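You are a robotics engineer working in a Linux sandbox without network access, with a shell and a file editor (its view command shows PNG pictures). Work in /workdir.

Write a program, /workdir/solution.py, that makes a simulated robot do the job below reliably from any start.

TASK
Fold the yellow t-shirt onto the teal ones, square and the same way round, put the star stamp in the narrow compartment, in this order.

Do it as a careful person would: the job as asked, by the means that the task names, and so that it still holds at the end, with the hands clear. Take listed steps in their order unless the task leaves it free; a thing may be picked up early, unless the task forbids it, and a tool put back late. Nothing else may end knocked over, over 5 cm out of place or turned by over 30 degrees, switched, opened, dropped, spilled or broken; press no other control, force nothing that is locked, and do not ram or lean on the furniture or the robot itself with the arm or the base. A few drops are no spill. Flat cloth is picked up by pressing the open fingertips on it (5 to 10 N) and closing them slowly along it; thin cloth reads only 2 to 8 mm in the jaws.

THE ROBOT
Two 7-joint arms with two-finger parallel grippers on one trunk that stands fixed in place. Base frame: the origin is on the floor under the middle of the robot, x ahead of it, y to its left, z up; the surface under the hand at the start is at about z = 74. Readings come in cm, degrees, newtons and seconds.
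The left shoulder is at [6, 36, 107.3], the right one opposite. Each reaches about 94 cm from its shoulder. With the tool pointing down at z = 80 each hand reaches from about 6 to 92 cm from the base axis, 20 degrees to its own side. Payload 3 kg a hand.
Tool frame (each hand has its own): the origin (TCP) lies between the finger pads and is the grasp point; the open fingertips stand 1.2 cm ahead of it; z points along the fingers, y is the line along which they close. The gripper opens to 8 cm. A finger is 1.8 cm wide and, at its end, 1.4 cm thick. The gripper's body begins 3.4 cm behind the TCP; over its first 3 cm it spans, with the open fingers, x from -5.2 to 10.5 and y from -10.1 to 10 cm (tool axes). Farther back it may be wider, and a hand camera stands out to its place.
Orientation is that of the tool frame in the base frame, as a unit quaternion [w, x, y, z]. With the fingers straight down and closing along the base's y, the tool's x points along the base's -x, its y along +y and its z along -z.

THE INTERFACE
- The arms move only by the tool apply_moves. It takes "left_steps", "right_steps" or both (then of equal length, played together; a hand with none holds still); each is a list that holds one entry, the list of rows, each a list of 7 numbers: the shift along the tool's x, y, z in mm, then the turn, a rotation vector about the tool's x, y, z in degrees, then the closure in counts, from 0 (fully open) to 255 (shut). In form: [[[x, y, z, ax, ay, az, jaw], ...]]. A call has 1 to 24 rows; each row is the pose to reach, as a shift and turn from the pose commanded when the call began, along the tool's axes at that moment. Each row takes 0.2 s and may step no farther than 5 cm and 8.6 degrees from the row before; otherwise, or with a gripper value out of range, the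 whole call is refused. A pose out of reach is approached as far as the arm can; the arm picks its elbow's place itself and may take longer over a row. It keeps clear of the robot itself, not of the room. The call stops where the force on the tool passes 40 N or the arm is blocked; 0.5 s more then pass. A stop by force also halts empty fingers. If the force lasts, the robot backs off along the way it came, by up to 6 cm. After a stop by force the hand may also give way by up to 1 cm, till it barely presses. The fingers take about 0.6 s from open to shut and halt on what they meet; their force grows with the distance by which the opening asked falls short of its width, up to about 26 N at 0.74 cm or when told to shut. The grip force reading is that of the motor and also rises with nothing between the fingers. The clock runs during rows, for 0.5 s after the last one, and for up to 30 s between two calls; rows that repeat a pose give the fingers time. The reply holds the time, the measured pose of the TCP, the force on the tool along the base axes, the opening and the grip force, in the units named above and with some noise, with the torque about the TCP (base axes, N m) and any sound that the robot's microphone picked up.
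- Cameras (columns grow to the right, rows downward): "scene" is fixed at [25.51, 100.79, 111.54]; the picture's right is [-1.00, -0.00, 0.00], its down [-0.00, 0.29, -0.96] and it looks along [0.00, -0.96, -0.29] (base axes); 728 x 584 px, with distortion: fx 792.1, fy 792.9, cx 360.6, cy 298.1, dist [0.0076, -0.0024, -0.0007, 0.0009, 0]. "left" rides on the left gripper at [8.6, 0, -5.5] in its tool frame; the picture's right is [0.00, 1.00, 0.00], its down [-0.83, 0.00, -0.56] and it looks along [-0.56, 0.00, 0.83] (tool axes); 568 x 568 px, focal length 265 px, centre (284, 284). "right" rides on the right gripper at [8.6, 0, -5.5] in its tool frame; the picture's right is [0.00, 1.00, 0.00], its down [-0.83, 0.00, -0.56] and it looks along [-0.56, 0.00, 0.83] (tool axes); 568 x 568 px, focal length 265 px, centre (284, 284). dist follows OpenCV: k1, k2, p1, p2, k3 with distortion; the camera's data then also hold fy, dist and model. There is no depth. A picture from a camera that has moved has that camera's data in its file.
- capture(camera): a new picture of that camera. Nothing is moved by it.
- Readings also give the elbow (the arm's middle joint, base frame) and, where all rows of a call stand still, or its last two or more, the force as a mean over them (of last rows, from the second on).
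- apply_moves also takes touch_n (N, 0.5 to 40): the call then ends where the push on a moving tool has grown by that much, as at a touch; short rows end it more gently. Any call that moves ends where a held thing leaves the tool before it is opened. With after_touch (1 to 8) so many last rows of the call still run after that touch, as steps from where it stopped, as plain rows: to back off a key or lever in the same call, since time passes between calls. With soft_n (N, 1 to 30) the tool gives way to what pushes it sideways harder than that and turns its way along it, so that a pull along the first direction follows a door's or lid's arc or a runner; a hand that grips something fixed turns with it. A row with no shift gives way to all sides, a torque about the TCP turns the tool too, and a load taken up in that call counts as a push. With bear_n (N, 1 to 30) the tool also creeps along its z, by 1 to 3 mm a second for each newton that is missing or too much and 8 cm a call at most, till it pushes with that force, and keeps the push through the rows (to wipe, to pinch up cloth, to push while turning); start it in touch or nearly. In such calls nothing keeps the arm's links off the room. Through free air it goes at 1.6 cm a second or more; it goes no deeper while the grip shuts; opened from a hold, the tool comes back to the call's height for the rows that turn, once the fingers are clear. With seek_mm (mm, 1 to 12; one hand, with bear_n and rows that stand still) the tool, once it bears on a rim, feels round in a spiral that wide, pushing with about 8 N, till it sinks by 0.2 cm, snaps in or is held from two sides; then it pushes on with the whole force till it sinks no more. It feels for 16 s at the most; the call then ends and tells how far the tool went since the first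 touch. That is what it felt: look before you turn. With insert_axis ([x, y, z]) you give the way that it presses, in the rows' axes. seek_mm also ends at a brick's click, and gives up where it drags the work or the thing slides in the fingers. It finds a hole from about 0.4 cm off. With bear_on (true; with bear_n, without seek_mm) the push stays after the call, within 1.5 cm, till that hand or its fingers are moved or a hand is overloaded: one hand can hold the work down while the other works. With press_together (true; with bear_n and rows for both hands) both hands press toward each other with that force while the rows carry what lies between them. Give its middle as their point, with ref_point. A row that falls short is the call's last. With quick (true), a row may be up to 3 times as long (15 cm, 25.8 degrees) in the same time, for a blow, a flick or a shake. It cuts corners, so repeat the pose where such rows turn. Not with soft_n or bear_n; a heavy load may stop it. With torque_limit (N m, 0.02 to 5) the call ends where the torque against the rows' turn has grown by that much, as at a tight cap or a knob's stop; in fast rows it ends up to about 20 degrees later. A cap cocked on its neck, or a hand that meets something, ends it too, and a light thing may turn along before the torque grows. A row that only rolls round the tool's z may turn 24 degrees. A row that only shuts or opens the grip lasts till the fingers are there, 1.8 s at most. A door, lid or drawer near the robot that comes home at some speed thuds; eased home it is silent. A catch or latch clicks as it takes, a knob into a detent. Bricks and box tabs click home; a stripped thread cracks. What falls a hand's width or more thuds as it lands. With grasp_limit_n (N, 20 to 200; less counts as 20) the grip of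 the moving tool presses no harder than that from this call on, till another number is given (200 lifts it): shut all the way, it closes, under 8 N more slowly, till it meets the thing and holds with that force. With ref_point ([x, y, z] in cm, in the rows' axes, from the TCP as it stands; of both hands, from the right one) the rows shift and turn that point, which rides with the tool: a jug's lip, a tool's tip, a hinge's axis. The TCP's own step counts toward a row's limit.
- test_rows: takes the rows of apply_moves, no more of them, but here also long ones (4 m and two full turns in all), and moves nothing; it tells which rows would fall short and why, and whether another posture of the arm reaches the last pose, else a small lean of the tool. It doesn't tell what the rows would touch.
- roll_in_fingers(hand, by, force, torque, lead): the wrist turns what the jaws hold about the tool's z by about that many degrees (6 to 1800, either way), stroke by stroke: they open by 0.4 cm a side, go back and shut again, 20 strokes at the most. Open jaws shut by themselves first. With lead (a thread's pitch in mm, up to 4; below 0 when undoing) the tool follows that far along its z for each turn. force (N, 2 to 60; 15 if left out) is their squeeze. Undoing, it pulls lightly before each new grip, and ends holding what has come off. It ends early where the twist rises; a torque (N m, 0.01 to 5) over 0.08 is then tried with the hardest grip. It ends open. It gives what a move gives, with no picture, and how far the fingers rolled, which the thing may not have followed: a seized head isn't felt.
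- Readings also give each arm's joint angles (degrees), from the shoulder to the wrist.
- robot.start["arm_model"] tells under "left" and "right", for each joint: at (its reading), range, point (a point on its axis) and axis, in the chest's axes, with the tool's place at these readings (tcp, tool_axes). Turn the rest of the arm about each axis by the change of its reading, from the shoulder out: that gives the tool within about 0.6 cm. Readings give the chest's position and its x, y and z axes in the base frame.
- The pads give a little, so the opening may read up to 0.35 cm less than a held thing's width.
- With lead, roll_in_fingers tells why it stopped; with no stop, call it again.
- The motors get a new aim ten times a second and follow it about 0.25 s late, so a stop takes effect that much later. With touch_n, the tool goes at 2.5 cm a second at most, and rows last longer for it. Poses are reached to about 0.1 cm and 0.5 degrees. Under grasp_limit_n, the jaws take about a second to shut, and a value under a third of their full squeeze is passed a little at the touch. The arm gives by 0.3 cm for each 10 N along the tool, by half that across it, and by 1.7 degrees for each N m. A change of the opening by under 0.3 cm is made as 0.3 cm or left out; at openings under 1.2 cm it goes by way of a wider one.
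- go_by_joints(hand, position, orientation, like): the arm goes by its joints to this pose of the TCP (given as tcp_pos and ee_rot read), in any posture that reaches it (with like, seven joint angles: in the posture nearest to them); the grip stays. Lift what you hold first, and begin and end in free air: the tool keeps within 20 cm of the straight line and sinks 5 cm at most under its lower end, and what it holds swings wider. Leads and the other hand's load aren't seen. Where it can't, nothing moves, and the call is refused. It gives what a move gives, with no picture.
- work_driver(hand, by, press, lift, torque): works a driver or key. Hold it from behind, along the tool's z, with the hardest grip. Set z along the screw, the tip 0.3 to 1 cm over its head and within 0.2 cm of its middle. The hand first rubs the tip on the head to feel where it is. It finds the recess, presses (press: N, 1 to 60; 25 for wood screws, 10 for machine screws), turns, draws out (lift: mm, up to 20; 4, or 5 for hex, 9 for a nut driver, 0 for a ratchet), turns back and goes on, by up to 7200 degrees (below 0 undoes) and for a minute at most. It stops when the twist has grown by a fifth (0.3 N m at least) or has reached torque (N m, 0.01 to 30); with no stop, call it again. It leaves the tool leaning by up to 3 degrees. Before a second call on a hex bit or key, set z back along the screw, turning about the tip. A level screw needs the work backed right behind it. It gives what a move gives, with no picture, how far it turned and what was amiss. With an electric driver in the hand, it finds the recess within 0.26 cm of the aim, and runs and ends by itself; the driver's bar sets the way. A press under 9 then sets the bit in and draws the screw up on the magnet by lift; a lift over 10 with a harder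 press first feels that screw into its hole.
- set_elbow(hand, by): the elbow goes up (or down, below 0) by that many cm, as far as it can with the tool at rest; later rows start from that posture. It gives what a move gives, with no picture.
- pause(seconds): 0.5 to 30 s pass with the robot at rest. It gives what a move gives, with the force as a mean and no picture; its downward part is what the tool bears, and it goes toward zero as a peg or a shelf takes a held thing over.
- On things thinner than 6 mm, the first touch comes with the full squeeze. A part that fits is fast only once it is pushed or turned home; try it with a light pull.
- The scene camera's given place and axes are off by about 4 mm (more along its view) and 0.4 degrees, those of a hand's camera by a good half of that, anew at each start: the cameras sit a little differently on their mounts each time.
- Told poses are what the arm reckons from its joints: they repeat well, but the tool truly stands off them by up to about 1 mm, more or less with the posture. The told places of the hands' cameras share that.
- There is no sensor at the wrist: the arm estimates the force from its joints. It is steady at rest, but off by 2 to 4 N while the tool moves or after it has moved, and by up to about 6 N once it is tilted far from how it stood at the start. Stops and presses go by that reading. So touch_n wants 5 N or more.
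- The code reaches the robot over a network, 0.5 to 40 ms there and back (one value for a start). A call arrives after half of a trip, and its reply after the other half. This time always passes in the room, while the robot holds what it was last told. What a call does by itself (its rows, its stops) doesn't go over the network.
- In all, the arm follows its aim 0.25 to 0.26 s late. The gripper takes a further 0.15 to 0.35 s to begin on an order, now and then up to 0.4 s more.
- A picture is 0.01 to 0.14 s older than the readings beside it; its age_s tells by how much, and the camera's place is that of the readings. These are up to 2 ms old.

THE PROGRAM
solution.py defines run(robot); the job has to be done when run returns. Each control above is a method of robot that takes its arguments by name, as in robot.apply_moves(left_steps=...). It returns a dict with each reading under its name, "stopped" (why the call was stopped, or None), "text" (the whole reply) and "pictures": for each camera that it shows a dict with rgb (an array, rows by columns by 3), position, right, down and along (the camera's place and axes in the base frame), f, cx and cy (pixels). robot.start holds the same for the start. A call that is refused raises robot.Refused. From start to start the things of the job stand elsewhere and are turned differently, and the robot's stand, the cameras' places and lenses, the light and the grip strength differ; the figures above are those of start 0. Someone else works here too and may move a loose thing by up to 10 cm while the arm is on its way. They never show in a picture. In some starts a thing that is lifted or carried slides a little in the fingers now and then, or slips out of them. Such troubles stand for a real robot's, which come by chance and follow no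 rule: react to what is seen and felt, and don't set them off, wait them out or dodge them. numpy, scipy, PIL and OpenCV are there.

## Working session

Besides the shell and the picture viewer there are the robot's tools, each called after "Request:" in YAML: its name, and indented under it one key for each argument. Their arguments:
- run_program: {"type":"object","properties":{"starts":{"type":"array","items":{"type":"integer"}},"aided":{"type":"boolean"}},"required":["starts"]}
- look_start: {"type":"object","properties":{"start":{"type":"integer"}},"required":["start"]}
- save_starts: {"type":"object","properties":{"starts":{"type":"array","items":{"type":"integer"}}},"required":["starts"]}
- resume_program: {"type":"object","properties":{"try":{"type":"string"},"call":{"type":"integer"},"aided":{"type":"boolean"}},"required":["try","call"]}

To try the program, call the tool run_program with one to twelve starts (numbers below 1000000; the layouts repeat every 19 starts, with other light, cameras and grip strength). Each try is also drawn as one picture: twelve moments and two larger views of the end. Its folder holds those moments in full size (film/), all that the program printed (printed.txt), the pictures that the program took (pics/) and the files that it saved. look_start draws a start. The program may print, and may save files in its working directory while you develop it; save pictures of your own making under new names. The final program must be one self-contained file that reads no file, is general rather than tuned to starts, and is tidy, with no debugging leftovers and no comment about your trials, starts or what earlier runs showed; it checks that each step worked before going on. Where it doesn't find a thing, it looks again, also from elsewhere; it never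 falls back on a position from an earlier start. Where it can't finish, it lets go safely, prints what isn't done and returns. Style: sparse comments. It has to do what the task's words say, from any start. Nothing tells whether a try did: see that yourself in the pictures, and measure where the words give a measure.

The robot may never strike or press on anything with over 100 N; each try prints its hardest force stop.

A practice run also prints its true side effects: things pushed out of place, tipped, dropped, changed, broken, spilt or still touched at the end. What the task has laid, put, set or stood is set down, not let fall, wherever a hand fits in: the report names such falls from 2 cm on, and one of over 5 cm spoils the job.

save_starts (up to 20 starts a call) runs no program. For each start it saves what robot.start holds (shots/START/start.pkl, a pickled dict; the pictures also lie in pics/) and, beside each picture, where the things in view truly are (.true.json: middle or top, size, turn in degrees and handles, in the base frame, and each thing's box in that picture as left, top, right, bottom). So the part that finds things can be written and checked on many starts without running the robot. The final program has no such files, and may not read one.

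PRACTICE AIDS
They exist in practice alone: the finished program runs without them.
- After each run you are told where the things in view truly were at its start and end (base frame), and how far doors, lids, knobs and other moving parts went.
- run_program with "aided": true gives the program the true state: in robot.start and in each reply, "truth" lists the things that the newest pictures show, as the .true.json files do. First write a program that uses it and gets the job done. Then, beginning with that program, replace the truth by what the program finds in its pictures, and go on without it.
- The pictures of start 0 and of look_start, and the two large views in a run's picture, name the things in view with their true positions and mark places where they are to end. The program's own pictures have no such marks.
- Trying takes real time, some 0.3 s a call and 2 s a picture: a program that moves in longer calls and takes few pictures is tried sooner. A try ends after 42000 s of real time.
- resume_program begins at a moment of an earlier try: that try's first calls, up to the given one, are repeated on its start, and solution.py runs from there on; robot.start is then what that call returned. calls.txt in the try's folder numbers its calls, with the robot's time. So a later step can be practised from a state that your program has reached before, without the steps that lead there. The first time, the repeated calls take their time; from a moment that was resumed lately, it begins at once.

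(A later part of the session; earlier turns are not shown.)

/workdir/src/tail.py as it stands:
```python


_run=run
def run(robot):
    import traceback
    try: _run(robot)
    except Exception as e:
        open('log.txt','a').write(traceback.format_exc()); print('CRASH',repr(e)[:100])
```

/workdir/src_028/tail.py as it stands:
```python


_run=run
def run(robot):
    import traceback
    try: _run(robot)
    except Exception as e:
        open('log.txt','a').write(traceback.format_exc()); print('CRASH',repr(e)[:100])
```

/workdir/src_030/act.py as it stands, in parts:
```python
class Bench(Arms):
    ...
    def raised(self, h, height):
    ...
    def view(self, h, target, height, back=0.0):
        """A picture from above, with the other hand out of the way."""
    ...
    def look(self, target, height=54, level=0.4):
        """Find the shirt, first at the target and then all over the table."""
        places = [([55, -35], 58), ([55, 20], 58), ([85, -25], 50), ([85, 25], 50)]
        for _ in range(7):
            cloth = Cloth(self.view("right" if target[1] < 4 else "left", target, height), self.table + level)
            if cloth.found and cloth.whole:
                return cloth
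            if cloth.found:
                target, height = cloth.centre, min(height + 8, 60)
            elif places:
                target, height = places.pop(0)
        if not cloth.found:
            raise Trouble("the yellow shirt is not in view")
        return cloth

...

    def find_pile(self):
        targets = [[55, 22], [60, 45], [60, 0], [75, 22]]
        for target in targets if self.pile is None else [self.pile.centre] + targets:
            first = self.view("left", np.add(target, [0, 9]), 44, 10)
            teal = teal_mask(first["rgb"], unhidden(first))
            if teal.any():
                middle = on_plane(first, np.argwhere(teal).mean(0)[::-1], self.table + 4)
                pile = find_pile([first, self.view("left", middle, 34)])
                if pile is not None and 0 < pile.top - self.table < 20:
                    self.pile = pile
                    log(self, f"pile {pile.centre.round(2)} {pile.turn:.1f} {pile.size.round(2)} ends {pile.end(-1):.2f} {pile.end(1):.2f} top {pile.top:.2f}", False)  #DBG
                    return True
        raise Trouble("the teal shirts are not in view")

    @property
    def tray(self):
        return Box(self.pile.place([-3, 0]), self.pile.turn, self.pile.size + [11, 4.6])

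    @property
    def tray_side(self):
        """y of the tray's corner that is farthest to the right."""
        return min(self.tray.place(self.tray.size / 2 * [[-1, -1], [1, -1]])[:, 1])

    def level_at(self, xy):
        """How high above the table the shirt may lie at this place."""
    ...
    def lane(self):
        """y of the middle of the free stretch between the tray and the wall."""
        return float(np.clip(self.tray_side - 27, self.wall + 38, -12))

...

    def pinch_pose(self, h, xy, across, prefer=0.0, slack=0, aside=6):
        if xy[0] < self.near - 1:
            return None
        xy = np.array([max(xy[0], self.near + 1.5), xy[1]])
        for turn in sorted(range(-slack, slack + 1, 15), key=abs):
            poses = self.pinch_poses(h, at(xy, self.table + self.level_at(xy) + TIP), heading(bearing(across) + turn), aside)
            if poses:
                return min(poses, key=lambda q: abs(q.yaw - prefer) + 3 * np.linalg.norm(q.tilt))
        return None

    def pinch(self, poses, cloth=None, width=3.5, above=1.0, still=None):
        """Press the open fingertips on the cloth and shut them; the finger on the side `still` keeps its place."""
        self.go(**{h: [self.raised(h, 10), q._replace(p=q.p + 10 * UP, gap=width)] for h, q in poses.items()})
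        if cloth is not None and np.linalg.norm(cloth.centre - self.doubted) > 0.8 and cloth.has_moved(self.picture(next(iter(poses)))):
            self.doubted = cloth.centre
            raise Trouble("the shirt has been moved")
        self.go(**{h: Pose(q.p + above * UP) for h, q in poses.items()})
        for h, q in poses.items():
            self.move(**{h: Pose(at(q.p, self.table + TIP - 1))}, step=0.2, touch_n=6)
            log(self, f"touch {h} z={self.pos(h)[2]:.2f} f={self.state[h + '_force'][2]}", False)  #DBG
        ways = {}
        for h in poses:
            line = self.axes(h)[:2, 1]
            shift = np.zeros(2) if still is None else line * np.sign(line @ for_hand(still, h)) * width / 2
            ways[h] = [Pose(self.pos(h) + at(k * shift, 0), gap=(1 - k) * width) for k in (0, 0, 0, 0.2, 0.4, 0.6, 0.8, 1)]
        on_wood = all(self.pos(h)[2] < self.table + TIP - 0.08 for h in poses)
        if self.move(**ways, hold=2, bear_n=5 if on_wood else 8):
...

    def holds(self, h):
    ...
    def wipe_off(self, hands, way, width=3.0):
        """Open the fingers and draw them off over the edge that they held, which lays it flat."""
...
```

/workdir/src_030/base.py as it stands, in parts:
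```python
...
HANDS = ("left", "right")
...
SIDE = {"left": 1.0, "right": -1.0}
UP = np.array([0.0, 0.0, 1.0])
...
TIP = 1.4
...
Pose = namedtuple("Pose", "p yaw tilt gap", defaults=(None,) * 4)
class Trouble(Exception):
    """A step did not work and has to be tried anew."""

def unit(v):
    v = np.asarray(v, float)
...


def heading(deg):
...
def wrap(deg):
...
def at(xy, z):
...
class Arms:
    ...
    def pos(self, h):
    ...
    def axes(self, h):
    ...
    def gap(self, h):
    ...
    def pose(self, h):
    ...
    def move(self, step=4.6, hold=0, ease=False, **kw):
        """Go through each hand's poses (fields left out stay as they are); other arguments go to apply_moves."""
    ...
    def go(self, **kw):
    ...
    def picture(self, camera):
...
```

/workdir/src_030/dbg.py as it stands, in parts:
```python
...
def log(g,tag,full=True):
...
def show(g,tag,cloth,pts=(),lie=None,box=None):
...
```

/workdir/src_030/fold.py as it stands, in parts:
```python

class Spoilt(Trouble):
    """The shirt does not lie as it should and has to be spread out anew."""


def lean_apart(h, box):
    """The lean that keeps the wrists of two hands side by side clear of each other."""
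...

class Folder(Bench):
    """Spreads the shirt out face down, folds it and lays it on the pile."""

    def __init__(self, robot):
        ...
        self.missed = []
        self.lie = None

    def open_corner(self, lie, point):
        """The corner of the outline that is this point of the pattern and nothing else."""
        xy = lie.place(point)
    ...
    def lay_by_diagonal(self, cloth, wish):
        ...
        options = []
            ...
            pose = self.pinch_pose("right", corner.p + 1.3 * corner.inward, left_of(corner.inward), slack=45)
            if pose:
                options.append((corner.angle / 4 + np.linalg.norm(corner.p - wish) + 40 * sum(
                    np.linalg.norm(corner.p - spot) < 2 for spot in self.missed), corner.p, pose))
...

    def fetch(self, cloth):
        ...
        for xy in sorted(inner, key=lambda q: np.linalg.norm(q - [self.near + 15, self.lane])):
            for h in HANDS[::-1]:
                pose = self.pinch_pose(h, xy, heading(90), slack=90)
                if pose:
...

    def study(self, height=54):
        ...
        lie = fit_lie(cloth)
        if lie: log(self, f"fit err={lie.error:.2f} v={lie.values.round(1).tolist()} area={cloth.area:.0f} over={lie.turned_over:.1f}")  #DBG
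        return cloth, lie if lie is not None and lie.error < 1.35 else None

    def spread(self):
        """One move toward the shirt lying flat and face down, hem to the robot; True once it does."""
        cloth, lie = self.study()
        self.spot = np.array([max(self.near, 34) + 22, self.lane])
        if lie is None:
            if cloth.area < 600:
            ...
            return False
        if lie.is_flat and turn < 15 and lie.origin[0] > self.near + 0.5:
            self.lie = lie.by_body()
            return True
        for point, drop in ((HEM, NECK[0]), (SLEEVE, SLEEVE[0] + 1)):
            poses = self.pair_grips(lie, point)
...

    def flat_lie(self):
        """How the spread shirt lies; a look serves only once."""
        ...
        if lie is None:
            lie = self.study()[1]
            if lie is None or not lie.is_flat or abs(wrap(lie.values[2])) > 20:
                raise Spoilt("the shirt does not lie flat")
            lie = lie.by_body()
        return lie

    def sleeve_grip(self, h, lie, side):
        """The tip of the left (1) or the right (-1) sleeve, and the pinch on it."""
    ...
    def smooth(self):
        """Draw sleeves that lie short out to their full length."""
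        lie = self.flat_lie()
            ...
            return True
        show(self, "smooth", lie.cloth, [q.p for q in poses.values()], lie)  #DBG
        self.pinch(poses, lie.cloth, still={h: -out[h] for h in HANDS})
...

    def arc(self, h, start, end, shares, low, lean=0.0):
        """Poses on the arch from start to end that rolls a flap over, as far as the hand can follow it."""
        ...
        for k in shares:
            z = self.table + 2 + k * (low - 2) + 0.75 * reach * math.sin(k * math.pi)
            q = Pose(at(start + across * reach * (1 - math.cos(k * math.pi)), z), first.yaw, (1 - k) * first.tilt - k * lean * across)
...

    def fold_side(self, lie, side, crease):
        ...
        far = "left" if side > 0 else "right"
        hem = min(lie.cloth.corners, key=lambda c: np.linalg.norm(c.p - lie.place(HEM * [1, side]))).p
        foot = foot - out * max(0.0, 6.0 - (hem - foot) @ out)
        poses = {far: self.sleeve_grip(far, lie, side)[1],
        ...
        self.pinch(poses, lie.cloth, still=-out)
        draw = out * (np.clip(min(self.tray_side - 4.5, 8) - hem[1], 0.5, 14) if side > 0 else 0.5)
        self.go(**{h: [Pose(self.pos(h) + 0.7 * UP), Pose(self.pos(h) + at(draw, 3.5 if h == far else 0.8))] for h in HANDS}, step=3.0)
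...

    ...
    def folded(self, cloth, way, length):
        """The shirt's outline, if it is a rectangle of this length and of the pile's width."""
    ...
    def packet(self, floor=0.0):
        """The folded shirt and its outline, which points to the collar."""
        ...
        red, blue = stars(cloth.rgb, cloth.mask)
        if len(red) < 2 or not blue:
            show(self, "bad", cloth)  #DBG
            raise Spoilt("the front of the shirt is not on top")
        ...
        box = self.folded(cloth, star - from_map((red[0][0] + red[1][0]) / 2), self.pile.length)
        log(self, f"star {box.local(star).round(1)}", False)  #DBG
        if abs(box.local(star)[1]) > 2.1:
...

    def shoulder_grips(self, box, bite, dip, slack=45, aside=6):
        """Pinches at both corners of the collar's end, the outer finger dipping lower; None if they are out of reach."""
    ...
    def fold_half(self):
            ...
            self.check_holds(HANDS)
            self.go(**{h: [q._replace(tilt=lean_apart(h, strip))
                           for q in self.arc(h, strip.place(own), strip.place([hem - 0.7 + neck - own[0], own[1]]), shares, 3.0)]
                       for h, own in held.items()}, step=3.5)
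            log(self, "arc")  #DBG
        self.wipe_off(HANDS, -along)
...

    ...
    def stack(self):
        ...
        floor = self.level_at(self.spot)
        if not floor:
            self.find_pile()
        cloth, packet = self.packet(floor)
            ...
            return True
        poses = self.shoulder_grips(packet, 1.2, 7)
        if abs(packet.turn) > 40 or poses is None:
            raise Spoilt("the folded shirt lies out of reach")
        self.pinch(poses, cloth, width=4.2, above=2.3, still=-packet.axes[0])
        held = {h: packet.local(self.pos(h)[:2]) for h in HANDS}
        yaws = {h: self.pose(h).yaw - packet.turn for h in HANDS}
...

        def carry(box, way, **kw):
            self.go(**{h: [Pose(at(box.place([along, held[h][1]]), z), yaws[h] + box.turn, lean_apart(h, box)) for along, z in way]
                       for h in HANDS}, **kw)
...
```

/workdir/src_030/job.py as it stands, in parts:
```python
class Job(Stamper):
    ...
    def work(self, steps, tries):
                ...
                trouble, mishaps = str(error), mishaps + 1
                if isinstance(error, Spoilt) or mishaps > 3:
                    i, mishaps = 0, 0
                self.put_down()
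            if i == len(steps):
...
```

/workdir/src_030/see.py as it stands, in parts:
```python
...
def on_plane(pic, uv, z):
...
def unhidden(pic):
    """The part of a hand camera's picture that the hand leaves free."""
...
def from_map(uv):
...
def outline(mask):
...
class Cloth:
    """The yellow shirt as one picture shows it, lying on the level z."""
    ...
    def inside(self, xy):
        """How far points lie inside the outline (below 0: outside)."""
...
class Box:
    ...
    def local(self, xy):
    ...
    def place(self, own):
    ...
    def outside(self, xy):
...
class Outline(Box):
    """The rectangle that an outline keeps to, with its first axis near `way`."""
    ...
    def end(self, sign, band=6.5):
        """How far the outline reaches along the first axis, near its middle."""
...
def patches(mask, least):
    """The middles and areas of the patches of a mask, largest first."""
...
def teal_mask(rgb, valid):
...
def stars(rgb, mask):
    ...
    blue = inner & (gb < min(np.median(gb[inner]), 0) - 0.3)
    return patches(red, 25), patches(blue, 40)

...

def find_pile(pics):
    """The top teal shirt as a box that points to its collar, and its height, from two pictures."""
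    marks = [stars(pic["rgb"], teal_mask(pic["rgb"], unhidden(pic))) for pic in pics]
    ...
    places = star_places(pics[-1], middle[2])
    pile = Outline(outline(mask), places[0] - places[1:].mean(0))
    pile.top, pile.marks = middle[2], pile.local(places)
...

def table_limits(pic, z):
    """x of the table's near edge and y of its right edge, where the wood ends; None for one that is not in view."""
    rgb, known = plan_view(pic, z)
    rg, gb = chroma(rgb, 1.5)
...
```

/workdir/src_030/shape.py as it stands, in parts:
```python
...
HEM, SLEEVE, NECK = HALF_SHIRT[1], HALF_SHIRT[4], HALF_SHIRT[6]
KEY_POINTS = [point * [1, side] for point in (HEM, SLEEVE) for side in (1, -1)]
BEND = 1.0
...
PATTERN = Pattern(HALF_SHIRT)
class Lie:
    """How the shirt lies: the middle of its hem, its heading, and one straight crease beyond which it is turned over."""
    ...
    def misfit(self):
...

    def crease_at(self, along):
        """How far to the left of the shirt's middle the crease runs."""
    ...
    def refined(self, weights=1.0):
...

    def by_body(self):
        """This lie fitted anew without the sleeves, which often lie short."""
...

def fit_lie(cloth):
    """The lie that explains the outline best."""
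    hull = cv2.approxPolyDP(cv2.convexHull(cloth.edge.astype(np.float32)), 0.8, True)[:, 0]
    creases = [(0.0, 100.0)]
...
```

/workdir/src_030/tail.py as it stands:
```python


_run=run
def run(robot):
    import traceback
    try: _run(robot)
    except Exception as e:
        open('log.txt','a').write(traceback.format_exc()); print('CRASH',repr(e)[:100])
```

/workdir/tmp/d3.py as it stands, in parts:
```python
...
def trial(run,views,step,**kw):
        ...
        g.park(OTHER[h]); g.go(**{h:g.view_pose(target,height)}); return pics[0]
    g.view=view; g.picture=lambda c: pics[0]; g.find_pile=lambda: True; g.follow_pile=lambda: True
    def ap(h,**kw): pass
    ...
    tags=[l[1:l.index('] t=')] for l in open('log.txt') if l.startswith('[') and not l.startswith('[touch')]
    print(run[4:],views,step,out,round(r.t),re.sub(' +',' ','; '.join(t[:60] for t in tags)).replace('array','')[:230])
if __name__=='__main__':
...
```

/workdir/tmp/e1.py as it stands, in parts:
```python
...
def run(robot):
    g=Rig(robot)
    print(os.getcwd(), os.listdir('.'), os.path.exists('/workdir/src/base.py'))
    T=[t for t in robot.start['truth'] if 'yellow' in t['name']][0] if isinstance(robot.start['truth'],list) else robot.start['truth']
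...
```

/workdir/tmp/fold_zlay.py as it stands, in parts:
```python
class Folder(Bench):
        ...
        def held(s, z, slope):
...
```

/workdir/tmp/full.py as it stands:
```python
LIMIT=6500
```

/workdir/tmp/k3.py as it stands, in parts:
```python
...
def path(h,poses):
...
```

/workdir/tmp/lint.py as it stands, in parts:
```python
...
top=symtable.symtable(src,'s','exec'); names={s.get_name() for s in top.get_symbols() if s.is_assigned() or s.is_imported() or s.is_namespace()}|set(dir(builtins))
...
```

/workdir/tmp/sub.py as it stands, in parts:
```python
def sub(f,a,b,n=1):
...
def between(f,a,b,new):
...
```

```bash
cd /workdir && python3 - <<'E'
import sys; sys.path.insert(0,'tmp')
from sub import sub,between
S,A,F,J='src/shape.py','src/act.py','src/fold.py','src/job.py'
# ---- shape
between(S,"    @property\n    def turned_over","    def crease_at","")
between(S,"    def by_body(self):","\n\ndef fit_lie",'''    def on_body(self, shoulders):
        """Which terms of the misfit belong to the body, taken this wide at the top."""
        own = np.vstack([self.own(self.cloth.edge[::4]), PATTERN.edge])
        return np.abs(own[:, 1]) < np.where(own[:, 0] > 20, shoulders, np.inf)

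    def by_body(self, shoulders=HEM[1] - 1.5):
        """This lie fitted anew without the sleeves, which often lie short."""
        lie = self.refined(self.on_body(shoulders))
        return lie.refined(lie.on_body(shoulders))

    def flat(self):
        """The lie without a crease, if the body of the shirt keeps to that."""
        lie = Lie(self.cloth, [*self.values[:3], 0, 100]).by_body(9.0)
        fits = np.sqrt(np.mean(lie.misfit()[lie.on_body(9.0)] ** 2)) < 1.0
        return lie if fits and PATTERN.inside(lie.own(self.cloth.edge)).min() > -3.0 else None
''')
# ---- act
sub(A,"self.pile.size + [11, 4.6]","self.pile.size + [12.2, 5.4]")
sub(A,"self.tray_side - 27,","self.tray_side - 28.5,")
sub(A,'''            cloth = Cloth(self.view("right" if target[1] < 4 else "left", target, height), self.table + level)
''','''            pic = self.view("right" if target[1] < 4 else "left", target, height)
            if self.pile.has_moved(pic):
                self.renew_pile()
            cloth = Cloth(pic, self.table + level)
''')
between(A,"    def find_pile(self):","    @property\n    def tray(self)",'''    def pile_near(self, target):
        first = self.view("left", np.add(target, [0, 9]), 44, 10)
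        teal = teal_mask(first["rgb"], unhidden(first))
        if not teal.any():
            return None
        middle = on_plane(first, np.argwhere(teal).mean(0)[::-1], self.table + 4)
        pile = find_pile([first, self.view("left", middle, 34)])
        if pile: log(self, f"pile {pile.centre.round(2)} {pile.turn:.1f} {pile.size.round(2)} ends {pile.end(-1):.2f} {pile.end(1):.2f} top {pile.top:.2f}", False)  #DBG
        return pile if pile and 0 < pile.top - self.table < 20 else None

    def find_pile(self):
        for target in ([55, 22], [60, 45], [60, 0], [75, 22]):
            self.pile = self.pile_near(target)
            if self.pile:
                return True
        raise Trouble("the teal shirts are not in view")

    def renew_pile(self):
        """Look for the pile again; while it is partly covered, its last place holds."""
        pile = self.pile_near(self.pile.centre)
        if pile and np.abs(pile.size - self.pile.size).max() < 1.5:
            self.pile = pile

''')
between(A,"    def pinch_pose(self","        for turn in sorted",'''    def beside_rim(self, xy):
        """The nearest place where the open fingers keep off the tray's rim."""
        tray = self.tray
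        if self.pile.outside(xy) < 0:
            return xy
        own = tray.local(xy)
        k = np.argmax(np.abs(own) - tray.size / 2)
        own[k] += np.sign(own[k]) * max(0.0, 4.0 - tray.outside(xy))
        return tray.place(own)

    def pinch_pose(self, h, xy, across, prefer=0.0, slack=0, aside=6):
        spot = self.beside_rim(np.array([max(xy[0], self.near + 1.5), xy[1]]))
        if np.linalg.norm(spot - xy) > 4 or spot[0] < self.near + 1 or xy[0] < self.near - 1:
            return None
        xy = spot
''')
between(A,'''        self.go(**{h: [self.raised(h, 10), q._replace(p=q.p + 10 * UP''',"        ways = {}\n",'''        if len(poses) > 1 and np.linalg.norm(poses["left"].p - poses["right"].p) < 11.5:
            raise Spoilt("the hands would meet")
        self.go(**{h: [self.raised(h, 10), q._replace(p=q.p + 10 * UP, gap=width)] for h, q in poses.items()})
        if cloth is not None and np.linalg.norm(cloth.centre - self.doubted) > 0.8 and cloth.has_moved(self.picture(next(iter(poses)))):
            self.doubted = cloth.centre
            raise Trouble("the shirt has been moved")
        self.go(**{h: Pose(q.p + 5.5 * UP) for h, q in poses.items()})
        self.move(**{h: Pose(q.p + above * UP) for h, q in poses.items()}, step=0.5, touch_n=12)
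        for h, q in poses.items():
            self.move(**{h: Pose(at(q.p, self.table + TIP - 1))}, step=0.2, touch_n=6)
            log(self, f"touch {h} z={self.pos(h)[2]:.2f} f={self.state[h + '_force'][2]}", False)  #DBG
            if self.pos(h)[2] > q.p[2] + 2.5:
                self.renew_after = True
                raise Trouble("something is in the way of the fingers")
''')
sub(A,"                self.renew_after = True\n","")
sub('src/base.py','''def unit(v):''','''class Spoilt(Trouble):
    """The shirt does not lie as it should and has to be spread out anew."""


def unit(v):''')
between(F,"class Spoilt(Trouble):","class Folder","")
# ---- see: pile class
between('src/see.py',"    pile = Outline(outline(mask), places[0]","\n\ndef table_limits",'''    return Pile(outline(mask), places, middle[2])
''')
sub('src/see.py',"def find_pile(pics):",'''class Pile(Outline):
    """The top teal shirt: its outline, which points to the collar, its stars and its height."""

    def __init__(self, edge, places, top):
        super().__init__(edge, places[0] - places[1:].mean(0))
        self.top, self.marks = top, self.local(places)

    def has_moved(self, pic):
        """Whether the picture shows teal cloth on the table well away from this outline."""
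        places = on_plane(pic, np.argwhere(teal_mask(pic["rgb"], unhidden(pic)))[:, ::-1], self.top - 2)[:, :2]
        return np.sum((self.outside(places) > 3.5) & (self.outside(places) < 14)) > 120


def find_pile(pics):''')
sub('src/see.py','''    """The top teal shirt as a box that points to its collar, and its height, from two pictures."""''','''    """The top teal shirt from two pictures, or None."""''')
sub('src/see.py',"    return patches(red, 25), patches(blue, 40)","    return patches(red, 12), patches(blue, 40)")
# ---- fold
sub(F,"        self.lie = None\n\n    def open_corner","        self.lie = None\n        self.spoilt = False\n\n    def open_corner")
sub(F,"            if pose:\n                options.append","            if pose and pose.p[1] < 12 and not self.level_at(corner.p):\n                options.append")
sub(F,"            for h in HANDS[::-1]:\n                pose = self.pinch_pose(h, xy, heading(90), slack=90)","            for h in HANDS[::-1] if xy[1] < 8 else [\"left\"]:\n                pose = self.pinch_pose(h, xy, heading(90), slack=90)")
sub(F," area={cloth.area:.0f} over={lie.turned_over:.1f}\")"," area={cloth.area:.0f}\")")
between(F,"        if lie.is_flat and turn < 15","        for point, drop",'''        self.lie = lie.flat()
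        if self.lie and turn < 15 and self.lie.origin[0] > self.near + 0.5 and not spoilt:
            return True
''')
sub(F,"        cloth, lie = self.study()\n        self.spot = np.array([max","        cloth, lie = self.study()\n        spoilt, self.spoilt = self.spoilt, False\n        self.spot = np.array([max")
between(F,"            lie = self.study()[1]\n","        return lie\n\n    def sleeve_grip",'''            lie = self.study()[1]
            lie = lie and lie.flat()
            if lie is None or abs(wrap(lie.values[2])) > 20:
                raise Spoilt("the shirt does not lie flat")
''')
between(F,'''        """Draw sleeves that lie short''',"        show(self, \"smooth\"",'''        """Draw pleated sleeves out to their full length; one that is doubled at its end stays as it is."""
        lie = self.flat_lie()
        poses, pulls, out = {}, {}, {h: SIDE[h] * lie.axes[1] for h in HANDS}
        for h in HANDS:
            tip, poses[h] = self.sleeve_grip(h, lie, SIDE[h])
            pull = lie.place(SLEEVE * [1, SIDE[h]]) - tip
            sunk = -lie.cloth.inside(lie.place(SHOULDER * [1, SIDE[h]]))[0]
            pulls[h] = pull if 2.2 < pull @ out[h] < 4 * sunk else np.zeros(2)
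            log(self, f"slack {(lie.axes @ pull).round(1)} sunk {sunk:.1f}", False)  #DBG
        if not any(pull.any() for pull in pulls.values()) or not all(poses.values()):
            self.lie = lie
            return True
''')
sub(S,"KEY_POINTS =","SHOULDER = np.array([37.0, 17.0])\nKEY_POINTS =")
sub(F,'''        hem = min(lie.cloth.corners, key=lambda c: np.linalg.norm(c.p - lie.place(HEM * [1, side]))).p
''','''        own = lie.own(lie.cloth.edge)
        hem = lie.cloth.edge[np.argmax(np.where(own[:, 0] < 10, own @ [-0.7, side], -np.inf))]
''')
sub(F,"self.tray_side - 4.5, 8) - hem[1], 0.5, 14)","self.tray_side - 4.1, 8) - hem[1], 0.5, 14)")
sub(F,"    def arc(self, h, start, end, shares, low, lean=0.0):","    def arc(self, h, start, end, shares, low, lean=0.0, rise=0.75):")
sub(F,"+ 0.75 * reach * math.sin","+ rise * reach * math.sin")
between(F,"        if len(red) < 2 or not blue:\n            show","        log(self, f\"star",'''        if not red or not blue:
            show(self, "bad", cloth)  #DBG
            raise Spoilt("the front of the shirt is not on top")
        star = from_map(blue[0][0])
        way = star - from_map(np.mean([middle for middle, _ in red[:2]], 0))
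        if len(red) < 2:
            box = Outline(cloth.edge, way)
            long = box.axes[np.argmax(box.size)]
            way = long * (long @ way)
        box = self.folded(cloth, way, self.pile.length)
''')
between(F,'''            self.go(**{h: [q._replace(tilt=lean_apart(h, strip))''',"            log(self, \"arc\")",'''            self.go(**{h: [q._replace(tilt=lean * strip.axes[1])
                           for q in self.arc(h, strip.place(held[h]), strip.place([hem - 0.3 + neck - held[h][0], held[h][1]]), shares, 3.0, rise=RISE)]
                       for h, lean in zip(HANDS, (-14, 4))}, step=3.5)
''')
sub(F,"class Folder(Bench):","RISE = 0.75\n\n\nclass Folder(Bench):")
sub(F,"yaws[h] + box.turn, lean_apart(h, box))","yaws[h] + box.turn, -6 * SIDE[h] * box.axes[1])")
sub(F,"        if not floor:\n            self.find_pile()","        if not floor:\n            self.renew_pile()")
sub(F,'''        poses = self.shoulder_grips(packet, 1.2, 7)
''','''        deeper = 0.7 * self.thin_pinches
        poses = self.shoulder_grips(packet, 1.2 + deeper, 7)
''')
sub(F,'''        self.pinch(poses, cloth, width=4.2, above=2.3, still=-packet.axes[0])
''','''        self.pinch(poses, cloth, width=4.2 + 2 * deeper, above=2.3, still=-packet.axes[0])
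        if min(self.gap(h) for h in HANDS) < 0.45 and self.thin_pinches < 2:
            self.thin_pinches += 1
            self.wipe_off(HANDS, packet.axes[0])
            return False
        self.thin_pinches = 0
''')
sub(F,"        self.spoilt = False\n\n    def open_corner","        self.spoilt = False\n        self.thin_pinches = 0\n\n    def open_corner")
# ---- job
sub(J,"                    i, mishaps = 0, 0\n","                    i, mishaps, self.spoilt = 0, 0, True\n")
sub(J,"mishaps > 3","mishaps > 2")
E
sed -i 's/g.find_pile=lambda: True;/g.renew_pile=lambda: True;/' tmp/d3.py; sed -i "s/print(run\[4:\]/print(run[2:]/" tmp/d3.py; ./build.sh tmp/full.py; cat > tmp/d4.py <<'E'
exec(open('/workdir/tmp/d3.py').read().split("if __name__")[0])
for a in [('030_start69',[7],'fold_left'),('030_start69',[8],'fold_left'),('030_start73',[5],'fold_left'),('030_start70',[4],'spread'),('030_start70',[4],'smooth'),('030_start72',[6],'smooth'),('030_start74',[9],'fold_left'),('030_start70',[11],'stack'),('030_start80',[8],'fold_half'),('030_start72',[20],'spread'),('030_start72',[21],'spread'),('030_start75',[5],'fold_right'),('030_start78',[16],'smooth')]: trial(*a)
E
python3 tmp/d4.py 2>&1 | cut -c1-300
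```

```text
0_start69 [7] fold_left True 22 fit err=0.37 v=[37.3,-11.8,1.1,-178.6,22.0] area=1459; pinched; over
0_start69 [8] fold_left True 22 fit err=0.36 v=[37.0,-11.9,1.8,104.8,19.3] area=1459; pinched; over
0_start73 [5] fold_left True 22 fit err=0.34 v=[41.2,-21.9,3.6,33.0,21.3] area=1463; pinched; over
0_start70 [4] spread True 4 fit err=0.38 v=[36.7,-18.0,3.2,66.9,18.1] area=1341
0_start70 [4] smooth True 22 fit err=0.38 v=[36.7,-18.0,3.2,66.9,18.1] area=1341; slack [3.2 8.1] sunk 5.5; slack [-0.6 0.2] sunk -0.9; pinched; drawn [0.0,0.0,0.0] [0.0,0.0,0.0]
0_start72 [6] smooth True 4 fit err=0.73 v=[35.1,-20.9,0.4,93.8,17.5] area=1400; slack [-1.8 5. ] sunk -0.5; slack [-2.9 -5.5] sunk -1.2
0_start74 [9] fold_left True 22 fit err=0.46 v=[34.1,-19.8,-0.1,25.8,19.7] area=1381; pinched; over
0_start70 [11] stack False 20 box [ 49.5 -14.1] -2.4 [21.3 17.7] ends -11.2 11.3 bulge 0.7; star [-1.5 -0.1]; left [58.5 -7.4 75.4] yaw -92 tilt [-7. 0.]; right [ 58.6 -21.5 75.4] yaw 88 tilt [-7. 0.]; pinched
0_start80 [8] fold_half True 23 box [ 56.3 -20.3] 8.4 [43.1 17. ] ends -22.4 22.4 bulge 0.9/; left [ 75.1 -10.8 75.4] yaw -52 tilt [ 10. -16.]; right [ 77. -24. 75.4] yaw 98 tilt [-2. -0.]; pinched; arc; arc
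0_start72 [20] spread False 52 fit err=1.81 v=[29.9,5.5,52.3,142.3,9.9] area=649; pinched; tip [ 50. -22. 109.]; took; shaken; hangs; laid
0_start72 [21] spread False 52 fit err=1.80 v=[29.8,5.5,52.4,142.4,9.9] area=650; pinched; tip [ 50. -22. 109.]; took; shaken; hangs; laid
0_start75 [5] fold_right True 22 fit err=0.26 v=[33.3,-7.8,-1.7,89.6,13.6] area=1143; left crease off [-0.1 0.1]; pinched; over
0_start78 [16] smooth True 22 fit err=0.49 v=[34.3,-28.8,0.7,65.7,18.2] area=1349; slack [-0.2 7.8] sunk 3.1; slack [-0.1 -0.3] sunk -0.7; pinched; drawn [0.0,0.0,0.0] [0.0,0.0,0.0]
```

```bash
cd /workdir; wc -l src/*.py; cat build.sh; ls runs | tail -20
```

```text
  239 src/act.py
  214 src/base.py
   63 src/dbg.py
  387 src/fold.py
   40 src/job.py
  326 src/see.py
  119 src/shape.py
  126 src/stamp.py
   80 src/stamp_see.py
    8 src/tail.py
 1602 total
#!/bin/bash
# dev build: ./build.sh main.py
cd /workdir; cat $(for m in base see shape stamp_see act fold stamp job; do [ -f src/$m.py ] && echo src/$m.py; done) src/dbg.py $1 src/tail.py > solution.py; python3 tmp/lint.py
029_start62
029_start63
029_start64
029_start65
029_start66
029_start67
029_start68
030_start69
030_start70
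030_start71
030_start72
030_start73
030_start74
030_start75
030_start76
030_start77
030_start78
030_start79
030_start80
031_start0
```

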